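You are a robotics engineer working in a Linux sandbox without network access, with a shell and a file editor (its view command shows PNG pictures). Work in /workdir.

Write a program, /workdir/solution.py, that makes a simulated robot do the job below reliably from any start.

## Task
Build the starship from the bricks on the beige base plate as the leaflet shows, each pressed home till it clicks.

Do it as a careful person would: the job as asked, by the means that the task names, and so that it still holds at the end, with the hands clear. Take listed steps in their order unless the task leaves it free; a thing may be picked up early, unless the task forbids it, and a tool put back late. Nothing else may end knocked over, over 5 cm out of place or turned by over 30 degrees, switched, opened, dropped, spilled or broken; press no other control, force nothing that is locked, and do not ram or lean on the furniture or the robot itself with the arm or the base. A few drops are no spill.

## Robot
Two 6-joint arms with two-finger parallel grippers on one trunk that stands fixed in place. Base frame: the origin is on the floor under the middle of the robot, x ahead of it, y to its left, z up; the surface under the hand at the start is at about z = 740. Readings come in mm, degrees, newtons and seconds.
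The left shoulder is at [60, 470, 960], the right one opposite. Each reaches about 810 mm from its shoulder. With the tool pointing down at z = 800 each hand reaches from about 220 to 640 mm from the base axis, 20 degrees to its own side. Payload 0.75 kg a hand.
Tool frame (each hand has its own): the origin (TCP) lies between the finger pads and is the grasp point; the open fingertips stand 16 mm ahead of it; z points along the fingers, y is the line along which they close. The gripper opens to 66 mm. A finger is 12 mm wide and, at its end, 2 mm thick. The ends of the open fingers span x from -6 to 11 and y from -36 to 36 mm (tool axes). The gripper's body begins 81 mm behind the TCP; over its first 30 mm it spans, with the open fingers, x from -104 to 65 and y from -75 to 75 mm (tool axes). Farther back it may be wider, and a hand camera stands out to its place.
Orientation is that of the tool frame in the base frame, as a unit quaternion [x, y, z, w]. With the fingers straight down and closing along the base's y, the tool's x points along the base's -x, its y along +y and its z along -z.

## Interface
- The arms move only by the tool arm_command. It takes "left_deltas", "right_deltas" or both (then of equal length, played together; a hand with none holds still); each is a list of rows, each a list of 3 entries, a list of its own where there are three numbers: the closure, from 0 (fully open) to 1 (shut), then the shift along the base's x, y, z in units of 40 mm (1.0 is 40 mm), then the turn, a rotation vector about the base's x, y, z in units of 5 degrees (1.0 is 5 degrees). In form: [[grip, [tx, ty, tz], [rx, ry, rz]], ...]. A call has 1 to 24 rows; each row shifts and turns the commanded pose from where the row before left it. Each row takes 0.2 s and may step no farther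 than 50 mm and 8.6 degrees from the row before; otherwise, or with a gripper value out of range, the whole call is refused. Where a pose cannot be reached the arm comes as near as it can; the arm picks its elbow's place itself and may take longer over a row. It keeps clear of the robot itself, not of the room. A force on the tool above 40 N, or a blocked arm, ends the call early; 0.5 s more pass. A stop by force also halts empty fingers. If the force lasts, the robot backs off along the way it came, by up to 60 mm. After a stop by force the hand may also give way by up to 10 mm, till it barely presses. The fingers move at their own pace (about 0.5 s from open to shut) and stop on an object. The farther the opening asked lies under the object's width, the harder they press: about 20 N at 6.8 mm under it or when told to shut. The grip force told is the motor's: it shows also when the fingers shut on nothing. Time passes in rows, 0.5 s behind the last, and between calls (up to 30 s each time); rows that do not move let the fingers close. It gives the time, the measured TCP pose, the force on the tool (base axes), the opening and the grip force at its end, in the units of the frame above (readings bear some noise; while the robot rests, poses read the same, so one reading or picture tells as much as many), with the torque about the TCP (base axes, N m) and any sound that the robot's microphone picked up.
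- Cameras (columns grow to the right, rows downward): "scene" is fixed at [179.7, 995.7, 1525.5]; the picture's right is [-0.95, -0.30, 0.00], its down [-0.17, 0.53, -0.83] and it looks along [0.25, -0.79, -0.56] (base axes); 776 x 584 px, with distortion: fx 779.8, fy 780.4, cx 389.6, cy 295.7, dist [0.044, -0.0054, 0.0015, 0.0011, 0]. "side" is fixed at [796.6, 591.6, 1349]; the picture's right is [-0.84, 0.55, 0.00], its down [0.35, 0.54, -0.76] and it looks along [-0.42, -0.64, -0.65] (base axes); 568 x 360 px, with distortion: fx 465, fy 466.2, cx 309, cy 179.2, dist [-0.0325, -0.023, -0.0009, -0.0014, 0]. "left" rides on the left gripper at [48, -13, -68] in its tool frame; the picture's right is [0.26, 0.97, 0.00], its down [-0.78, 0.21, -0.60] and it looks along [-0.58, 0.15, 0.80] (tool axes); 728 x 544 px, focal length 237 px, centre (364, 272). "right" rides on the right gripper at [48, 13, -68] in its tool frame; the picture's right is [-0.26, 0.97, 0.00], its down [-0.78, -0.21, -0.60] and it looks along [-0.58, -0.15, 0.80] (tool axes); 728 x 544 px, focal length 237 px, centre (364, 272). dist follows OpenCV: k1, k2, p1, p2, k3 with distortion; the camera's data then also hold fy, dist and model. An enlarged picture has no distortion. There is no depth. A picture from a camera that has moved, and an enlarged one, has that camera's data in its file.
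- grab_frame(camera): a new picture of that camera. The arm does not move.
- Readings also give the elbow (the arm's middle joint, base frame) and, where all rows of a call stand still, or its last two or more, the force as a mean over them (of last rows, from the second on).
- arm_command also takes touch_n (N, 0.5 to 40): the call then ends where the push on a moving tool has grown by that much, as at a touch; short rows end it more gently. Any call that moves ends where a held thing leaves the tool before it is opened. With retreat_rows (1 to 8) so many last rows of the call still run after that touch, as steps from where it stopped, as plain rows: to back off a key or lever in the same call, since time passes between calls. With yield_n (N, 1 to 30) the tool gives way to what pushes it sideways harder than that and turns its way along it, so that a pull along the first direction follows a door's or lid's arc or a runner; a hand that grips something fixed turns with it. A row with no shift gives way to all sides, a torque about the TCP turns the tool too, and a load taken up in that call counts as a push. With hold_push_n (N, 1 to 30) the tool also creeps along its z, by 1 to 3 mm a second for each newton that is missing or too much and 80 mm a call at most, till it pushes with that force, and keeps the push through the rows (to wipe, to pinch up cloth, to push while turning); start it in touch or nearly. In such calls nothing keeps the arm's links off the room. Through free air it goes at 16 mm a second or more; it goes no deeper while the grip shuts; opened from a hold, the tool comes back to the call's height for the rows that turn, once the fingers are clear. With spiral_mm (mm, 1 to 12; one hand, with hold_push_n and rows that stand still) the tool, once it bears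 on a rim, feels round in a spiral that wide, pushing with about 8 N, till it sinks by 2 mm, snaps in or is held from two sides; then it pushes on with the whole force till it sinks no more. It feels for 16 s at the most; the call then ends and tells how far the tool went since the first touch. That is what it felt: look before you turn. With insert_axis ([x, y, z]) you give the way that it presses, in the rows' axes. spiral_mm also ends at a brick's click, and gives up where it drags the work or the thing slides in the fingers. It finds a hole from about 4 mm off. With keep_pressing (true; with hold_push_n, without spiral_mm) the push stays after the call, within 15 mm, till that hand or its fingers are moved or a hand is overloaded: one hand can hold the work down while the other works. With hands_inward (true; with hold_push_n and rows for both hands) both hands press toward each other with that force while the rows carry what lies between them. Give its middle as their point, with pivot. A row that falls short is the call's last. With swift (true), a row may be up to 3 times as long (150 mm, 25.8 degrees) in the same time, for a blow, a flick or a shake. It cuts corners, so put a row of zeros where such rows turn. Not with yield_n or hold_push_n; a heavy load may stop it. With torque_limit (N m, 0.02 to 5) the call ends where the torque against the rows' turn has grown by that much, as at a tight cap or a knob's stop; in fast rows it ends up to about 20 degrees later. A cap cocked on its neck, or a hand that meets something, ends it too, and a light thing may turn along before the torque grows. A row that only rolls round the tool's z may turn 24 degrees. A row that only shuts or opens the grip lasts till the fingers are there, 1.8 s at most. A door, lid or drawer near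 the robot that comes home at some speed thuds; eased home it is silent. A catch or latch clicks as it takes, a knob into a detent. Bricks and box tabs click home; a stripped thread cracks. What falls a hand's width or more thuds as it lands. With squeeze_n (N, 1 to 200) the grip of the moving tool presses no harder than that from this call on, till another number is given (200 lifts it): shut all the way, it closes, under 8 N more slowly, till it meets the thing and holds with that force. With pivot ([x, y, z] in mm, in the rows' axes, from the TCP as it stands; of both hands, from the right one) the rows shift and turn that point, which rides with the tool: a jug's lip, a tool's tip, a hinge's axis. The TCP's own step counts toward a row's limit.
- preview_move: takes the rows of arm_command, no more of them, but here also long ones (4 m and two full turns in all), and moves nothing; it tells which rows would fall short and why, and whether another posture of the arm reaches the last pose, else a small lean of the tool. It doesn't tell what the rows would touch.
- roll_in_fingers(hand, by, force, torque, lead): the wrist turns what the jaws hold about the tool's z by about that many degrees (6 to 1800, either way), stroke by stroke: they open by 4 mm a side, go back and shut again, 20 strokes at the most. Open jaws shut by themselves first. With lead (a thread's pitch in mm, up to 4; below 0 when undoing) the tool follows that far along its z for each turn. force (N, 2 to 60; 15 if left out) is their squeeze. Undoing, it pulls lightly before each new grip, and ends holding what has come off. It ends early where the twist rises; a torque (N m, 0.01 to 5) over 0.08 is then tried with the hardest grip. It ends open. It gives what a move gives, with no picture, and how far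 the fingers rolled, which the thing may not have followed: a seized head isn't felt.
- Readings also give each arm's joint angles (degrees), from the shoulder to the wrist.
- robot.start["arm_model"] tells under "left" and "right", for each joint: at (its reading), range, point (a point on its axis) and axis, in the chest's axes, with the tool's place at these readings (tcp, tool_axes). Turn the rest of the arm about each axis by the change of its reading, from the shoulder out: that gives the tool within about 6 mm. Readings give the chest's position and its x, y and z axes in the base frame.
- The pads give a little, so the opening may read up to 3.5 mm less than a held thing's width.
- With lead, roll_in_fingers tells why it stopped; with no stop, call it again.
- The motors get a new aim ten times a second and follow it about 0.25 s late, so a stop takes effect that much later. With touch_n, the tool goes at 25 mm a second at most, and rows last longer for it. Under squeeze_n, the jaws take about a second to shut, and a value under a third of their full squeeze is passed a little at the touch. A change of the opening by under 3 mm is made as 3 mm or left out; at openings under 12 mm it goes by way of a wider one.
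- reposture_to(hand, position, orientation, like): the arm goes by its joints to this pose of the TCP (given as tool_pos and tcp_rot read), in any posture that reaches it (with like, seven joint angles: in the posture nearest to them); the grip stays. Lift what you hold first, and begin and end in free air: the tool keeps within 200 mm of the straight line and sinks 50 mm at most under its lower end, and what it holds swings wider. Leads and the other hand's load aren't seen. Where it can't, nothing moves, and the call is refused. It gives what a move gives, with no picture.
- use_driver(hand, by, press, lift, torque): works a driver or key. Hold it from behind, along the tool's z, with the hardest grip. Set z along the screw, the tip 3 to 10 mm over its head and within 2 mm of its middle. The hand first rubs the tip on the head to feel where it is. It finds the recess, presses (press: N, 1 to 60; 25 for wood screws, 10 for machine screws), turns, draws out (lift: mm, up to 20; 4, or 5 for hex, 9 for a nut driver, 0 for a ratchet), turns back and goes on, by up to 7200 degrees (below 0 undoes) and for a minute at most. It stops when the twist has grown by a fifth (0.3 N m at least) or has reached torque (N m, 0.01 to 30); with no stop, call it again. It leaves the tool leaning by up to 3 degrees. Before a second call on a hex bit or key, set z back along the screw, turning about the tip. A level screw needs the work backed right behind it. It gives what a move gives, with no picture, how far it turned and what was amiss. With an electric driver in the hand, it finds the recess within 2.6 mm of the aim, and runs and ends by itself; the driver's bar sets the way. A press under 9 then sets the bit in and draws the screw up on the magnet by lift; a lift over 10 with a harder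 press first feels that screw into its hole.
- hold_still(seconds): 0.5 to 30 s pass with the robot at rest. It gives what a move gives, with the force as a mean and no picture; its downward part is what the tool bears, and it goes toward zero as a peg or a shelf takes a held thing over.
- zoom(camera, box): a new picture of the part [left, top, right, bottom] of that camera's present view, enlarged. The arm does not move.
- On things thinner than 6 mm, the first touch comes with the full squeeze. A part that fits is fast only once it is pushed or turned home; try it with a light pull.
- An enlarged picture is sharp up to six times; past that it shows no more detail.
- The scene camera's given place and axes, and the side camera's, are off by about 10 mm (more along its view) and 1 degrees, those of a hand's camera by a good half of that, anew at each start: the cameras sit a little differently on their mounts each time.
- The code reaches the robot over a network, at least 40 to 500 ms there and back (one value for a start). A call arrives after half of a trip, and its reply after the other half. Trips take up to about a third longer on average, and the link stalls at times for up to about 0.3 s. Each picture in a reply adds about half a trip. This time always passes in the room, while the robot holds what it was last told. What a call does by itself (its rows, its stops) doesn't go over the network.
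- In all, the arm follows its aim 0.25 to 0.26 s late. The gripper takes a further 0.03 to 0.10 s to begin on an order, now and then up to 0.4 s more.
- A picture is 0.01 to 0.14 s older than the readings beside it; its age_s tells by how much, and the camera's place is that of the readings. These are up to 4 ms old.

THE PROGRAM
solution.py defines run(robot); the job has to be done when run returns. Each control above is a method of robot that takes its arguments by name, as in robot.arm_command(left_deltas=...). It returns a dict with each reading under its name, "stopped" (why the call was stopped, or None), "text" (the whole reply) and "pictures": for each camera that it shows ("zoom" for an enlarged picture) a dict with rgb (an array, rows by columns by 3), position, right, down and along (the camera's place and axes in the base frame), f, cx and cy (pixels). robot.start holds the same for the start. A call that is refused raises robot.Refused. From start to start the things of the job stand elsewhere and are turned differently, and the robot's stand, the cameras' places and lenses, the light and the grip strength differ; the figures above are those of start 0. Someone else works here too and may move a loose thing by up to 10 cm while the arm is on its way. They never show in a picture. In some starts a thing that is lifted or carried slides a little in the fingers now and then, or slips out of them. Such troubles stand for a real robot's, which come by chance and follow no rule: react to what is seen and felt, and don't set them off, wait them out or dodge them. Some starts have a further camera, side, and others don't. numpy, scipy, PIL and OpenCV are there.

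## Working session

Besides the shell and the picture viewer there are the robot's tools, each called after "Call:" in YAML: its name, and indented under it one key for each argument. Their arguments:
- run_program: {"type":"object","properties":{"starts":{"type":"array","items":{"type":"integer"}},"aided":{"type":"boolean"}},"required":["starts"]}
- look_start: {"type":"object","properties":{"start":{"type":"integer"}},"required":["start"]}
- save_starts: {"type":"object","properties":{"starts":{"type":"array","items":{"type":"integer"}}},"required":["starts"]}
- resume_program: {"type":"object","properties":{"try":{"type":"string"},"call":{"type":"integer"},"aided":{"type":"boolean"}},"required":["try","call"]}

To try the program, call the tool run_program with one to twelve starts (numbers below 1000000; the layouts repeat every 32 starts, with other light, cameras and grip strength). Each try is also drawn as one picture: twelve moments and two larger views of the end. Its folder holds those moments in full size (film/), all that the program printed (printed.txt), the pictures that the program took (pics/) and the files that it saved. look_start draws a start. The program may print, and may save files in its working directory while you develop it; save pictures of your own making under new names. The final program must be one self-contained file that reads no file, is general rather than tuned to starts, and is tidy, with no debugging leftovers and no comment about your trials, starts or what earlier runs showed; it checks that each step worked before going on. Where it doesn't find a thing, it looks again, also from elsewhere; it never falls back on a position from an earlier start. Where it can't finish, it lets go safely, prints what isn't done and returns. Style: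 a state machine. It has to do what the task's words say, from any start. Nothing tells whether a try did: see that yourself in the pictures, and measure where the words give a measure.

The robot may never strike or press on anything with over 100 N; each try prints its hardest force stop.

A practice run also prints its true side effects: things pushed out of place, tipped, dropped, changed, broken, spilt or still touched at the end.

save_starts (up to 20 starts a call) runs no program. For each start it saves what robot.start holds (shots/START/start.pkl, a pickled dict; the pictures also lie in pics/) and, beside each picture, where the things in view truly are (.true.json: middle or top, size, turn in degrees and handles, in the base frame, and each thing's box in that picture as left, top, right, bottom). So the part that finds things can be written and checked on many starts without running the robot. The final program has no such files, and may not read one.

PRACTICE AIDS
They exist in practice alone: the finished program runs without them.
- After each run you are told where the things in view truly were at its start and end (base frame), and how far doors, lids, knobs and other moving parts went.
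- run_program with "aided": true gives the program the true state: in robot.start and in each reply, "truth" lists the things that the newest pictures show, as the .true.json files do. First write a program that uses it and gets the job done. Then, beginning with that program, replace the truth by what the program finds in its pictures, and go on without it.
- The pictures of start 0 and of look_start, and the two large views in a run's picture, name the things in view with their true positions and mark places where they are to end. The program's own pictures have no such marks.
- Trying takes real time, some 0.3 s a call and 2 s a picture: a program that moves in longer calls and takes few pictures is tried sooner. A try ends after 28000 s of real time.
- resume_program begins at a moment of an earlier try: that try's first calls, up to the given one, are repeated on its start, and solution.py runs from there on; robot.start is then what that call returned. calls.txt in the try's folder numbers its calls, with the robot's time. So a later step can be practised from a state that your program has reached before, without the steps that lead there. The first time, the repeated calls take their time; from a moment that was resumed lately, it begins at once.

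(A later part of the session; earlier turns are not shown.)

```bash
cd /workdir; wc -l src/*.py; cat build.sh; cat src/h_build.py
```

```text
    91 src/a_base.py
   156 src/b_shapes.py
   259 src/c_picture.py
   374 src/d_arm.py
   235 src/e_finding.py
   364 src/f_chart.py
   246 src/g_plan.py
   540 src/h_build.py
  2265 total
#!/bin/bash
# usage: build.sh [dev files appended after src]
cd /workdir; cat src/*.py "$@" > solution.py; python3 -m py_compile solution.py && wc -l solution.py


# ---------------------------------------------------------------------------
# The state machine
# ---------------------------------------------------------------------------

TIME_LIMIT = 6000.0
CELLS = [np.array([x, y, BOARD_Z]) for y, xs in ((-450, (320, 480, 640)), (-150, (640, 480, 320)),
                                                 (150, (320, 480, 640)), (450, (640, 480, 320))) for x in xs]
FARTHEST = 780.0            # from a shoulder, that a brick can be taken
BOTTOM = -Z * HEIGHT / 2
ENGAGED = 1.0               # how high a brick stands on its studs once they have entered it
DIPPED = 1.4                # how low its pivot is once the corner has dipped between them


def around(point, half_x, half_y):
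    return point + box_corners((-half_x, -half_y, 0), (half_x, half_y, 0))


def backed_off(tool, distance):
    """The tool raised square to the line along which its fingers close."""
    return shifted(tool, distance * unit(Z - tool[:3, 1] * tool[2, 1]))


class Seat:
    """How a brick stands to its place on the plate, in the frame of that place."""

    def __init__(self, place, brick, eye):
        self.pose = inverse(place) @ brick
        self.height = self.offset(BOTTOM)[2]
        angles = turn_of(self.pose[:3, :3])
        self.yaw, self.tilt = angles[2], np.linalg.norm(angles[:2])
        self.sight = apply(self.pose, BOTTOM) - apply(inverse(place), eye)

    def offset(self, point):
        return apply(self.pose, point) - point

    def misfit(self, height):
        """Its sideways offset if it stands that high; a picture tells depth less well than the rest."""
        return np.linalg.norm((self.offset(BOTTOM) - self.sight * (self.height - height) / self.sight[2])[:2])


class Builder:
    """Each state is a method that returns the next state:

    calibrate_cameras > calibrate_arms > survey > identify > choose > inspect > grasp > weigh, then either
    set_down > choose, or approach > land > hook > level > press > release > verify (> tamp > verify) > choose.
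    What is missing or dropped leads to search > survey; the last part, or the last try, leads to finish.
    """

    def __init__(self, robot):
        self.robot = robot
        self.arms = [Arm(robot, side) for side in ("left", "right")]
        self.arm, self.scene = self.arms[0], Scene()
        self.planner = Planner(self.scene, self.arms)
        self.tries = Counter()
        self.cells, self.spots, self.last_place = CELLS, [], None
        self.home = self.plan = self.correction = self.held = self.cell = self.seat = self.touched_at = None
        self.corner, self.clicks = None, 0

    def run(self):
        state = self.calibrate_cameras
        while state is not None:
            try:
                state = state()
            except Dropped:
                state = self.dropped
            if state is not None and self.arm.reply["time"] > TIME_LIMIT:
                state = self.finish

    def again(self, name, limit):
        """Counts a try; tells whether it is within the limit."""
        self.tries[name] += 1
        return self.tries[name] <= limit

    # ---- Moving and looking ----

    def travel(self, target):
        load = [apply(self.held, self.plan.brick.shape.extremes)] if self.arm.loaded else []
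        return any(self.arm.travel(target, self.scene.ceiling, load, clearance) for clearance in (20.0, 60.0))

    def park(self):
        target = pose(tool_rotation(0), (300, 400 * self.arm.sign, 980))
        if self.arm.tool[2, 3] < 900:
            self.travel(target)
        self.arm.swing(target)

    def use(self, arm):
        if arm is not self.arm:
            self.park()
            self.arm = arm

    def nearest_arm(self, point):
        return min(self.arms, key=lambda arm: np.linalg.norm(point - arm.chain.shoulder) - 15 * (arm is self.arm))

    def face(self, point, distance, tilt=12, swing=0.0):
        """Takes the hand camera to where it sees a point from this distance, clear of the fingers."""
        arm, tools = self.arm, []
        for angle in range(tilt, 56, 3):
            rotation = tool_rotation(arm.chain.bearing(point) + swing, angle)
            tools.append(pose(rotation, point - rotation @ (distance * turn(-Y * 12) @ Z + arm.mount[:3, 3])))
        if not arm.loaded:
            arm.set_opening(FULL_OPENING)
        self.travel(tools[(arm.chain.strain(np.array(tools)).clip(max=HOPELESS) + 0.3 * np.arange(len(tools))).argmin()])

    def look(self, points):
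        """A picture around the points, without the brick in the hand."""
        picture = self.arm.look(points)
        if self.arm.loaded:
            picture = picture.without([apply(self.arm.tool @ self.held, self.plan.brick.shape.extremes)], 0.5)
        return picture

    def find_plate(self):
        """Looks for the plate near its last place, then farther off. Returns the picture that shows it, or None."""
        scene = self.scene
        for distance, reach, swing in ((210, 25, 0), (330, 110, 0), (330, 110, -35), (330, 110, 35)):
            self.face(scene.plate[:3, 3], distance, swing=swing)
            picture = self.look(around(scene.plate[:3, 3], 70 + reach, 70 + reach))
            fit = search_plate(picture, scene.parts(), levelled(scene.plate), reach)
            if fit.share > 0.5 and fit.outline > 0.5:
                if np.linalg.norm(difference(fit.pose, scene.plate)[:2]) > 30:
                    self.home = levelled(fit.pose)
                scene.plate = fit.pose
                return picture
        return None

    def track(self, picture, guess):
        """Follows the plate in a picture from close by."""
        parts = self.scene.parts()
        fit = count_studs(picture, parts, track_plate(picture, parts, guess), guess)
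        if fit.share < 0.55 or fit.outline < 0.55:
            fit = max(fit, search_plate(picture, parts, guess, 20), key=lambda f: f.score)
        if fit.share > 0.42:
            self.scene.plate = fit.pose
        return fit.share > 0.42

    def measure_hold(self, guesses=(), blockers=()):
        """Finds from a close-up how the brick sits in the fingers; without guesses, whether it has slid in them."""
        arm, brick = self.arm, self.plan.brick
        picture = arm.look(apply(arm.tool @ self.held, 1.5 * brick.shape.corners)).unmasked()
        blockers, starts = [*arm.fingers(0.8), *blockers], guesses or [self.held]
        before = rate_pose(picture, [(brick.shape, np.eye(4))], arm.tool @ self.held, blockers)
        steps = [np.zeros(6)] + [sign * step for step in np.diag([2.5, 0, 2.5, 0, 8, 0])[[0, 2, 4]] for sign in (1, -1)]
        fit = Fit(before.pose)
        for step, start in itertools.product(steps, starts):
            fit = max(fit, fit_brick(picture, brick, arm.tool @ nudged(start, step), blockers), key=lambda f: f.score)
            if not guesses and fit.share > brick.share - 0.08:
                break
        if fit.share > 0.4 and (guesses or fit.share > before.share + 0.04):
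            self.held, brick.share = inverse(arm.tool) @ fit.pose, fit.share
        return fit.share > 0.4

    def watch(self, wide=False):
        """Measures the held brick against its place on the plate."""
        arm, scene, guess = self.arm, self.scene, self.scene.plate
        if self.touched_at is not None:
            guess = shifted(guess, (apply(arm.tool @ self.held, BOTTOM) - self.touched_at) * (0.5, 0.5, 0))
        near = pose(turn(Z * heading_of(-arm.tool[:3, 0])), apply(guess @ self.cell, BOTTOM))
        region = apply(guess, PLATE_CORNERS) if wide else apply(near, box_corners((-55, -48, 0), (25, 48, 0)))
        picture = self.look(region)
        seen = self.track(picture, guess) & self.measure_hold(blockers=scene.blockers())
        self.seat = Seat(scene.plate @ self.cell, arm.tool @ self.held, picture.eye)
        self.touched_at = apply(arm.tool @ self.held, BOTTOM) if self.seat.height < 8 else None
        return seen

    def over_cell(self, height, outward, lean=1.0):
        """The tool's pose with the brick leaning on its low corner, which is so far above and outside its place."""
        leaned = leaning(self.plan.brick.shape, self.corner, lean)
        return self.scene.plate @ self.cell @ shifted(leaned, np.r_[outward * self.corner, height]) @ inverse(self.held)

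    def let_go(self, opening, rise=40.0):
        arm = self.arm
        arm.loaded = False
        arm.move_fingers(min(opening, FULL_OPENING))
        arm.glide(backed_off(arm.tool, rise), stride=10, learn=False)

    def note_brick(self, picture, spot, reach, known=None, leaning=()):
        """Puts the brick that a picture shows near a spot on record, in place of the known one. Returns it or None."""
        scene = self.scene
        brick = scene.identify(picture, spot, reach, known, leaning if known is None else [known.shape])
        if known in scene.bricks:
            scene.bricks.remove(known)
        if brick is None:
            self.last_place = spot
            return None
        if known is not None:
            brick.moves, brick.failed = known.moves, known.failed
        seen, brick.pose = brick.pose, scene.rested(brick, picture.eye)
        self.correction = seen[:3, 3] - brick.pose[:3, 3]
        scene.bricks.append(brick)
        return brick

    def note_released(self):
        """Looks where the brick lies that the hand has just let go."""
        brick = self.plan.brick
        brick.moves += 1
        place = brick.pose[:3, 3]
        found = self.note_brick(self.arm.look(around(place, 50, 50)), place, 20, brick)
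        return self.choose if found else self.search

    # ---- States: getting to know the robot and the table ----

    def calibrate_cameras(self):
        for self.arm in self.arms:
            self.park()
        for self.arm in self.arms:
            for heading in (0, 40, -40):
                self.arm.swing(pose(tool_rotation(heading, 0.4 * abs(heading)), (300, 400 * self.arm.sign, 980)))
                if self.arm.calibrate_camera():
                    break
        return self.calibrate_arms

    def calibrate_arms(self):
        """Both arms look at the plate from several sides; their joint readings are corrected to agree."""
        if not self.again("calibrate", 4):
            return self.finish
        scene, views, misfits = self.scene, [], []
        scene.plate, turned = None, 20 * (self.tries["calibrate"] - 1)
        for arm in sorted(self.arms, key=lambda arm: arm is not self.arm):
            self.use(arm)
            arm.set_opening(FULL_OPENING)
            self.travel(pose(tool_rotation((turned - 30) * arm.sign, 10), (430 - 2 * turned, 100 * arm.sign, 1030)))
            spotted = spot_plate(arm.zoom([0, 0, *arm.lens.size]))
            if spotted is not None and scene.plate is not None:
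                spotted = max(spotted @ yawed((0, 90, 180, 270)), key=lambda p: p[:3, 0] @ scene.plate[:3, 0])
            scene.plate = scene.plate if spotted is None else spotted
            if scene.plate is None:
                return self.calibrate_arms
            for distance, tilt, swing in ((290, 0, 0), (210, 10, -40), (210, 10, 40), (240, 30, 0), (180, -10, 0)):
                reach = 20 if sum(view[0] is arm for view in views) > 1 else 40
                self.face(scene.plate[:3, 3], distance, tilt, swing)
                picture = arm.look(apply(scene.plate, PLATE_CORNERS * (0.9 + reach / 100)))
                fit = search_plate(picture, scene.parts(), scene.plate, reach)
                if fit.share > 0.5:
                    views.append((arm, arm.joints, inverse(picture.camera) @ fit.pose))
                    scene.plate, misfits = calibrate_joints(self.arms, views, scene.plate)
        if min(sum(view[0] is arm for view in views) for arm in self.arms) < 3 or np.median(misfits) > 3.5:
            return self.calibrate_arms
        return self.survey

    def survey(self):
        """Charts the table, or a part of it, and marks the spots where something small lies."""
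        scene, chart, searches = self.scene, Chart(), self.tries["search"]
        for cell in sorted(self.cells, key=lambda cell: cell[1] * self.arm.sign < 0):
            self.use(self.nearest_arm(cell))
            self.face(cell, 330, 0, -(0.5, 0.0, 1.0)[searches % 3] * self.arm.chain.bearing(cell))
            chart.add(self.arm.look(around(cell, 125, 160)), cell)
        if scene.board is None and not scene.take_over(chart):
            return self.search
        ignored = scene.clutter | chart.filled(apply(scene.plate, PLATE.corners), 8)
        spots = [scene.on_ground(spot) for spot in chart.spots(ignored, 0.05 if searches < 2 else 0.02)[:45]]
        self.spots += [spot for spot in spots if np.linalg.norm(spot - self.nearest_arm(spot).chain.shoulder) < FARTHEST]
        return self.identify

    def identify(self):
        """Looks closely at each spot that no known brick explains; what is still missing is sought at the unclear ones."""
        scene, searches = self.scene, self.tries["search"]
        spots, self.spots, unclear = self.spots, [], []
        distance, span, swing = (170, 70, 30 * (searches % 3 - 1)) if searches else (240, 150, 0)

        def open_question(spot):
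            return searches == 4 or not scene.explains(spot)

        while spots := list(filter(open_question, spots)):
            first = min(spots, key=lambda spot: np.linalg.norm(spot - self.arm.tool[:3, 3])
                        + 1000 * (self.nearest_arm(spot) is not self.arm))
            group = [spot for spot in spots if np.linalg.norm(spot - first) < span]
            spots = [spot for spot in spots if np.linalg.norm(spot - first) >= span]
            self.use(self.nearest_arm(first))
            self.face((np.min(group, axis=0) + np.max(group, axis=0)) / 2, distance, swing=swing)
            for spot in filter(open_question, group):
                picture = self.arm.look(around(spot, 45, 45))
                if self.note_brick(picture, spot, 20) is None:
                    unclear.append((picture, spot))
        missing = scene.missing()
        for picture, spot in unclear:
            if missing and open_question(spot):
                self.note_brick(picture, spot, 20, leaning=missing)
        return self.choose if self.home is not None else self.lay_out

    def lay_out(self):
        """Chooses which way the ship points on the plate, and where the plate is kept while it is built."""
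        self.scene.plate, self.home = self.planner.lay_out()
        return self.choose

    def search(self):
        """Looks again for what is missing: first near its last place, then everywhere, at last afresh."""
        if not self.again("search", 6):
            return self.finish
        scene, searches, place = self.scene, self.tries["search"], self.last_place
        doubtful = [brick for brick in scene.bricks if searches in (3, 5) or scene.surplus(brick) > 0]
        scene.bricks = [brick for brick in scene.bricks if brick not in doubtful]
        self.spots = [brick.pose[:3, 3] for brick in doubtful] + [place] * (place is not None)
        self.cells = CELLS
        if searches == 1:
            self.cells = [cell for cell in CELLS if place is not None and (np.abs(cell - place)[:2] < (170, 240)).all()]
        self.use(self.nearest_arm(scene.plate[:3, 3]))
        picture = self.find_plate()
        if picture is not None:
            self.spots += scene.strays(picture)
        return self.survey

    # ---- States: taking a brick ----

    def choose(self):
        """Picks the easiest part of the step that is due, unless another brick has to be moved first."""
        scene, self.last_place = self.scene, None
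        left = [part for part in LEAFLET if part not in scene.built]
        if not left or not self.again("choose", 25):
            return self.finish
        options = [(brick, part) for part in left for brick in scene.bricks
                   if part.step == left[0].step and same_kind(brick, part)]
        strays = [brick for brick in scene.bricks if scene.on_plate(brick)]
        if strays:
            options = [option for option in options if strays == [option[0]]] or [(brick, None) for brick in strays]
        plans = [plan for plan in itertools.starmap(self.planner.picking, options) if plan.cost < np.inf]
        if not plans or scene.surplus(plans[0].brick) > 0 and self.tries["search"] < 1:
            return self.search
        self.plan = min(plans, key=lambda plan: plan.cost + 0.3 * (plan.arm is not self.arm) + 30 * max(0.75 - plan.brick.share, 0))
        if self.plan.cramped and self.again("clear", 3):
            plans = [self.planner.picking(brick, None) for brick in scene.neighbours(self.plan.brick)]
            self.plan = min([plan for plan in plans if plan.cost < np.inf and not plan.cramped],
                            key=lambda plan: plan.cost, default=self.plan)
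        self.tries["inspect"] = 0
        return self.inspect

    def inspect(self):
        """Makes sure of the brick from just above it, and plans the grip anew."""
        plan, place = self.plan, self.plan.brick.pose[:3, 3]
        self.use(plan.arm)
        self.arm.set_opening(min(max(plan.opening, 44.0), FULL_OPENING))
        self.travel(backed_off(plan.brick.pose @ plan.askew, 32))
        brick = self.note_brick(self.arm.look(around(place, 42, 42)), place, 16, plan.brick)
        if brick is None:
            return self.search
        if not same_kind(brick, plan.brick) or self.scene.on_plate(brick) != self.scene.on_plate(plan.brick):
            return self.choose
        self.plan = self.planner.picking(brick, plan.part, self.arm)
        if self.plan.cost == np.inf or self.plan.cramped > plan.cramped:
            return self.choose
        change = difference(brick.pose @ self.plan.askew, plan.brick.pose @ plan.askew)
        if self.plan.arm is self.arm and np.linalg.norm(change[3:]) < 20:
            return self.grasp
        return self.inspect if self.again("inspect", 3) else self.choose

    def grasp(self):
        plan, arm, brick = self.plan, self.arm, self.plan.brick
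        seen = shifted(brick.pose, self.correction)
        arm.glide(backed_off(seen @ plan.askew, 28), pause=0)
        arm.move_fingers(min(plan.opening, FULL_OPENING))
        for height in (13.0, 1.0):
            arm.glide(backed_off(seen @ plan.askew, height), stride=5)
            fit = fit_brick(arm.look(apply(seen, 1.6 * brick.shape.corners)).unmasked(), brick, seen, arm.fingers())
            if fit.share < 0.4:
                return self.missed
            seen = pose(seen[:3, :3], fit.pose[:3, 3])
        arm.settle(seen @ plan.askew, TIPS, np.array([2.0, 2.0, 0.9, 3, 3, 5]), rounds=5)
        arm.move_fingers(0.0)
        if arm.opening < 7:
            return self.missed
        self.held, self.correction = inverse(plan.held), inverse(arm.tool) @ seen
        self.scene.bricks.remove(brick)
        arm.loaded = True
        return self.weigh

    def missed(self):
        plan = self.plan
        plan.brick.failed.append(plan.brick.pose @ plan.askew)
        self.let_go(plan.opening)
        return self.note_released()

    def weigh(self):
        """Lifts the brick, sees how it sits in the fingers, and decides whether it can be pressed on like that."""
        plan, arm, brick = self.plan, self.arm, self.plan.brick
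        taken_at = arm.tool
        arm.glide(shifted(taken_at, Z * 28), stride=7)
        if not self.measure_hold([self.held, self.correction]):
            arm.glide(taken_at, stride=7)
            return self.missed
        if plan.part is None:
            return self.set_down
        cost, self.cell = (column[0] for column in self.planner.placing(arm, inverse(self.held)[None], plan.part))
        if cost > SET_DOWN and cost > self.planner.setting_down(arm, brick, self.held, plan.part)[0]:
            return self.set_down
        self.clicks, self.tries["land"], self.tries["press"], self.tries["tamp"] = arm.clicks, 0, 0, 0
        return self.approach

    def set_down(self):
        """Puts the brick on a free spot, turned so that it is easier to take from there."""
        arm, brick = self.arm, self.plan.brick
        target = self.planner.setting_down(arm, brick, self.held, self.plan.part)[1]
        self.travel(shifted(target, Z * 14))
        arm.glide(shifted(target, -Z), stride=4, learn=False)
        brick.pose = arm.tool @ self.held
        self.let_go(arm.opening + 12)
        brick.pose = self.scene.fallen(brick)
        return self.note_released()

    def dropped(self):
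        """The brick has left the fingers: it is looked for below them."""
        self.last_place = self.scene.on_ground(apply(self.arm.tool, self.held[:3, 3]))
        self.let_go(RELEASE_OPENING)
        self.tries["search"] = 0
        return self.search

    # ---- States: pressing it on ----

    def approach(self):
        self.touched_at = None
        self.corner = self.planner.low_corners(self.arm, self.held, self.plan.part, self.cell)[0]
        if self.again("land", 10):
            self.travel(self.over_cell(26, 2.0))
            if self.watch(wide=True):
                return self.land
            if self.find_plate() is not None and self.tries["land"] < 3:
                return self.approach
        return self.set_down

    def land(self):
        """Comes down leaning, so that the low corner dips between the studs a little outside its place."""
        arm, self.touched_at, self.tries["hook"] = self.arm, None, 0
        if not self.again("land", 10):
            return self.set_down
        clear = 1.1 + 1.6 * np.abs(self.scene.away_from_neighbour(self.plan.part) @ self.cell[:3, :2])
        if self.seat.height < 14:
            arm.glide_through([shifted(arm.tool, Z * 6), self.over_cell(16, clear)], stride=6, pause=1)
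        arm.glide(self.over_cell(8, clear), stride=4)
        arm.glide_through([self.over_cell(4, clear), self.over_cell(-1.2, np.minimum(clear, 1.4))], stride=2.7, learn=False)
        return self.hook if self.watch() else self.approach

    def hook(self):
        """Draws the low corner in against its stud; if it hasn't dipped, it is first moved over the gap."""
        pivot = pivot_of(self.plan.brick.shape, self.corner)
        offset = self.seat.offset(pivot)
        outward, dipped = offset[:2] * self.corner, offset[2] < DIPPED
        if dipped and np.abs(outward + 0.05).max() < 0.45 + 0.13 * self.tries["hook"]:
            return self.level
        if offset[2] > 4.5 or np.abs(outward).max() > 4.5 or not self.again("hook", 5):
            return self.land
        goal = np.minimum(outward, 0) - 0.9 if dipped and outward.min() > -0.6 else 0.9
        self.arm.slide(apply(self.held, pivot), (self.scene.plate @ self.cell)[:3, :2] @ ((goal - outward) * self.corner))
        return self.hook if self.watch() else self.approach

    def level(self):
        """Rights the brick about its low corner under a light load, and twists it if the studs don't enter."""
        arm, shape = self.arm, self.plan.brick.shape
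        arm.glide_through([self.over_cell(-3.0, -0.5, lean) for lean in np.linspace(1, 0, 7)], learn=False)
        for twists_left in (2, 1, 0):
            if not self.watch():
                return self.approach
            if self.seat.misfit(ENGAGED) < 0.45 and abs(self.seat.yaw) < 1.3 and self.seat.height < 1.5:
                return self.press
            if self.seat.misfit(STUD_HEIGHT) > 1.1 or self.seat.height > 3:
                break
            if twists_left:
                arm.wiggle(apply(self.held, BOTTOM), Z * (6 - 0.7 * shape.length), -Z * self.seat.yaw)
        return self.press if self.seat.misfit(ENGAGED) < 0.45 and self.seat.height < 2 else self.land

    def press(self):
        """Rocks the brick under a growing force, till it clicks or slides in the fingers."""
        arm, held, point = self.arm, self.held, apply(self.held, BOTTOM)
        for force in (15, 22, 28, 33):
            arm.push(force, point, pause=0)
            if arm.clicks == self.clicks:
                arm.wiggle(point, 3 * (arm.tool @ self.held)[:3, 0])
            if arm.clicks > self.clicks or not self.watch():
                break
            if self.seat.height > 1.3 and (force > 15 or self.seat.misfit(STUD_HEIGHT) > 0.6):
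                arm.push(2, point)
                return self.land
            if np.linalg.norm(difference(self.held, held)[:3]) > 1.0:
                break
        arm.push(2, point)
        return self.release

    def release(self):
        """Lets go; if the plate has wandered and the brick is fast, it first slides the plate back by the brick."""
        arm, scene, shape = self.arm, self.scene, self.plan.brick.shape
        drift = difference(self.home, scene.plate) * (1, 1, 0, 0, 0, 1)
        if arm.clicks > self.clicks and (np.linalg.norm(drift[:2]) > 12 or abs(drift[5]) > 7):
            on_hand = inverse(arm.tool) @ scene.plate
            arm.glide(nudged(scene.plate, drift) @ inverse(on_hand), stride=3, learn=False)
            scene.plate = arm.tool @ on_hand
        self.plan.brick.pose = arm.tool @ self.held
        self.let_go(RELEASE_OPENING + 2 * (shape.form == "round"))
        return self.verify

    def verify(self):
        """A part is done when it has clicked and is seen in its place."""
        arm, scene, brick = self.arm, self.scene, self.plan.brick
        picture = arm.look(apply(scene.plate, PLATE_CORNERS))
        if not self.track(picture.without([apply(brick.pose, brick.shape.extremes)], 1.0), scene.plate):
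            picture = self.find_plate()
            if picture is None:
                return self.finish
        fit = fit_brick(picture, brick, scene.plate @ self.cell, scene.blockers())
        self.seat = Seat(scene.plate @ self.cell, fit.pose, picture.eye)
        in_place = fit.share > 0.4 and self.seat.misfit(0.5) < 1.5 and abs(self.seat.yaw) < 6 and self.seat.tilt < 8
        if in_place and arm.clicks > self.clicks:
            scene.built.append(self.plan.part)
            self.tries.clear()
            return self.choose
        if in_place and self.again("tamp", 2):
            return self.tamp
        return self.note_released()

    def tamp(self):
        """Presses on the top of the brick with the fingertips."""
        arm, shape = self.arm, self.plan.brick.shape
        rotation = inverse(self.held)[:3, :3]
        corners = np.array([[x, 0, TIP] for x in TIP_X])
        share = np.clip(0.5 + np.diff(corners @ rotation.T, axis=0)[0, 2] / -3, 0, 1)
        point = corners[0] + share * (corners[1] - corners[0])
        top = np.r_[shape.studs.mean(0), HEIGHT / 2 + STUD_HEIGHT + ENGAGED]
        target = self.scene.plate @ self.cell @ pose(rotation, top - rotation @ point)
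        arm.move_fingers(6.4)
        arm.glide(shifted(target, Z * 6), stride=8)
        arm.settle(shifted(target, Z * 4), point, np.array([1.5, 1.2, 2.5, 3, 3, 5]), rounds=4)
        arm.glide(shifted(target, -Z * 2), stride=3, learn=False)
        for force in (24, 31, 37, 46):
            if not arm.push(force, point) or arm.clicks > self.clicks:
                break
        arm.push(0, point, pause=0)
        self.plan.brick.pose = self.scene.plate @ self.cell
        arm.glide(shifted(target, Z * 34), stride=10, learn=False)
        arm.move_fingers(44.0)
        return self.verify

    def finish(self):
        """Puts down what is held, takes the hands away and tells what is not done."""
        if self.arm.loaded:
            self.set_down()
        self.park()
        for part in LEAFLET:
            if part not in self.scene.built:
                print(f"Not done: {part}.")


def run(robot):
    Builder(robot).run()
```

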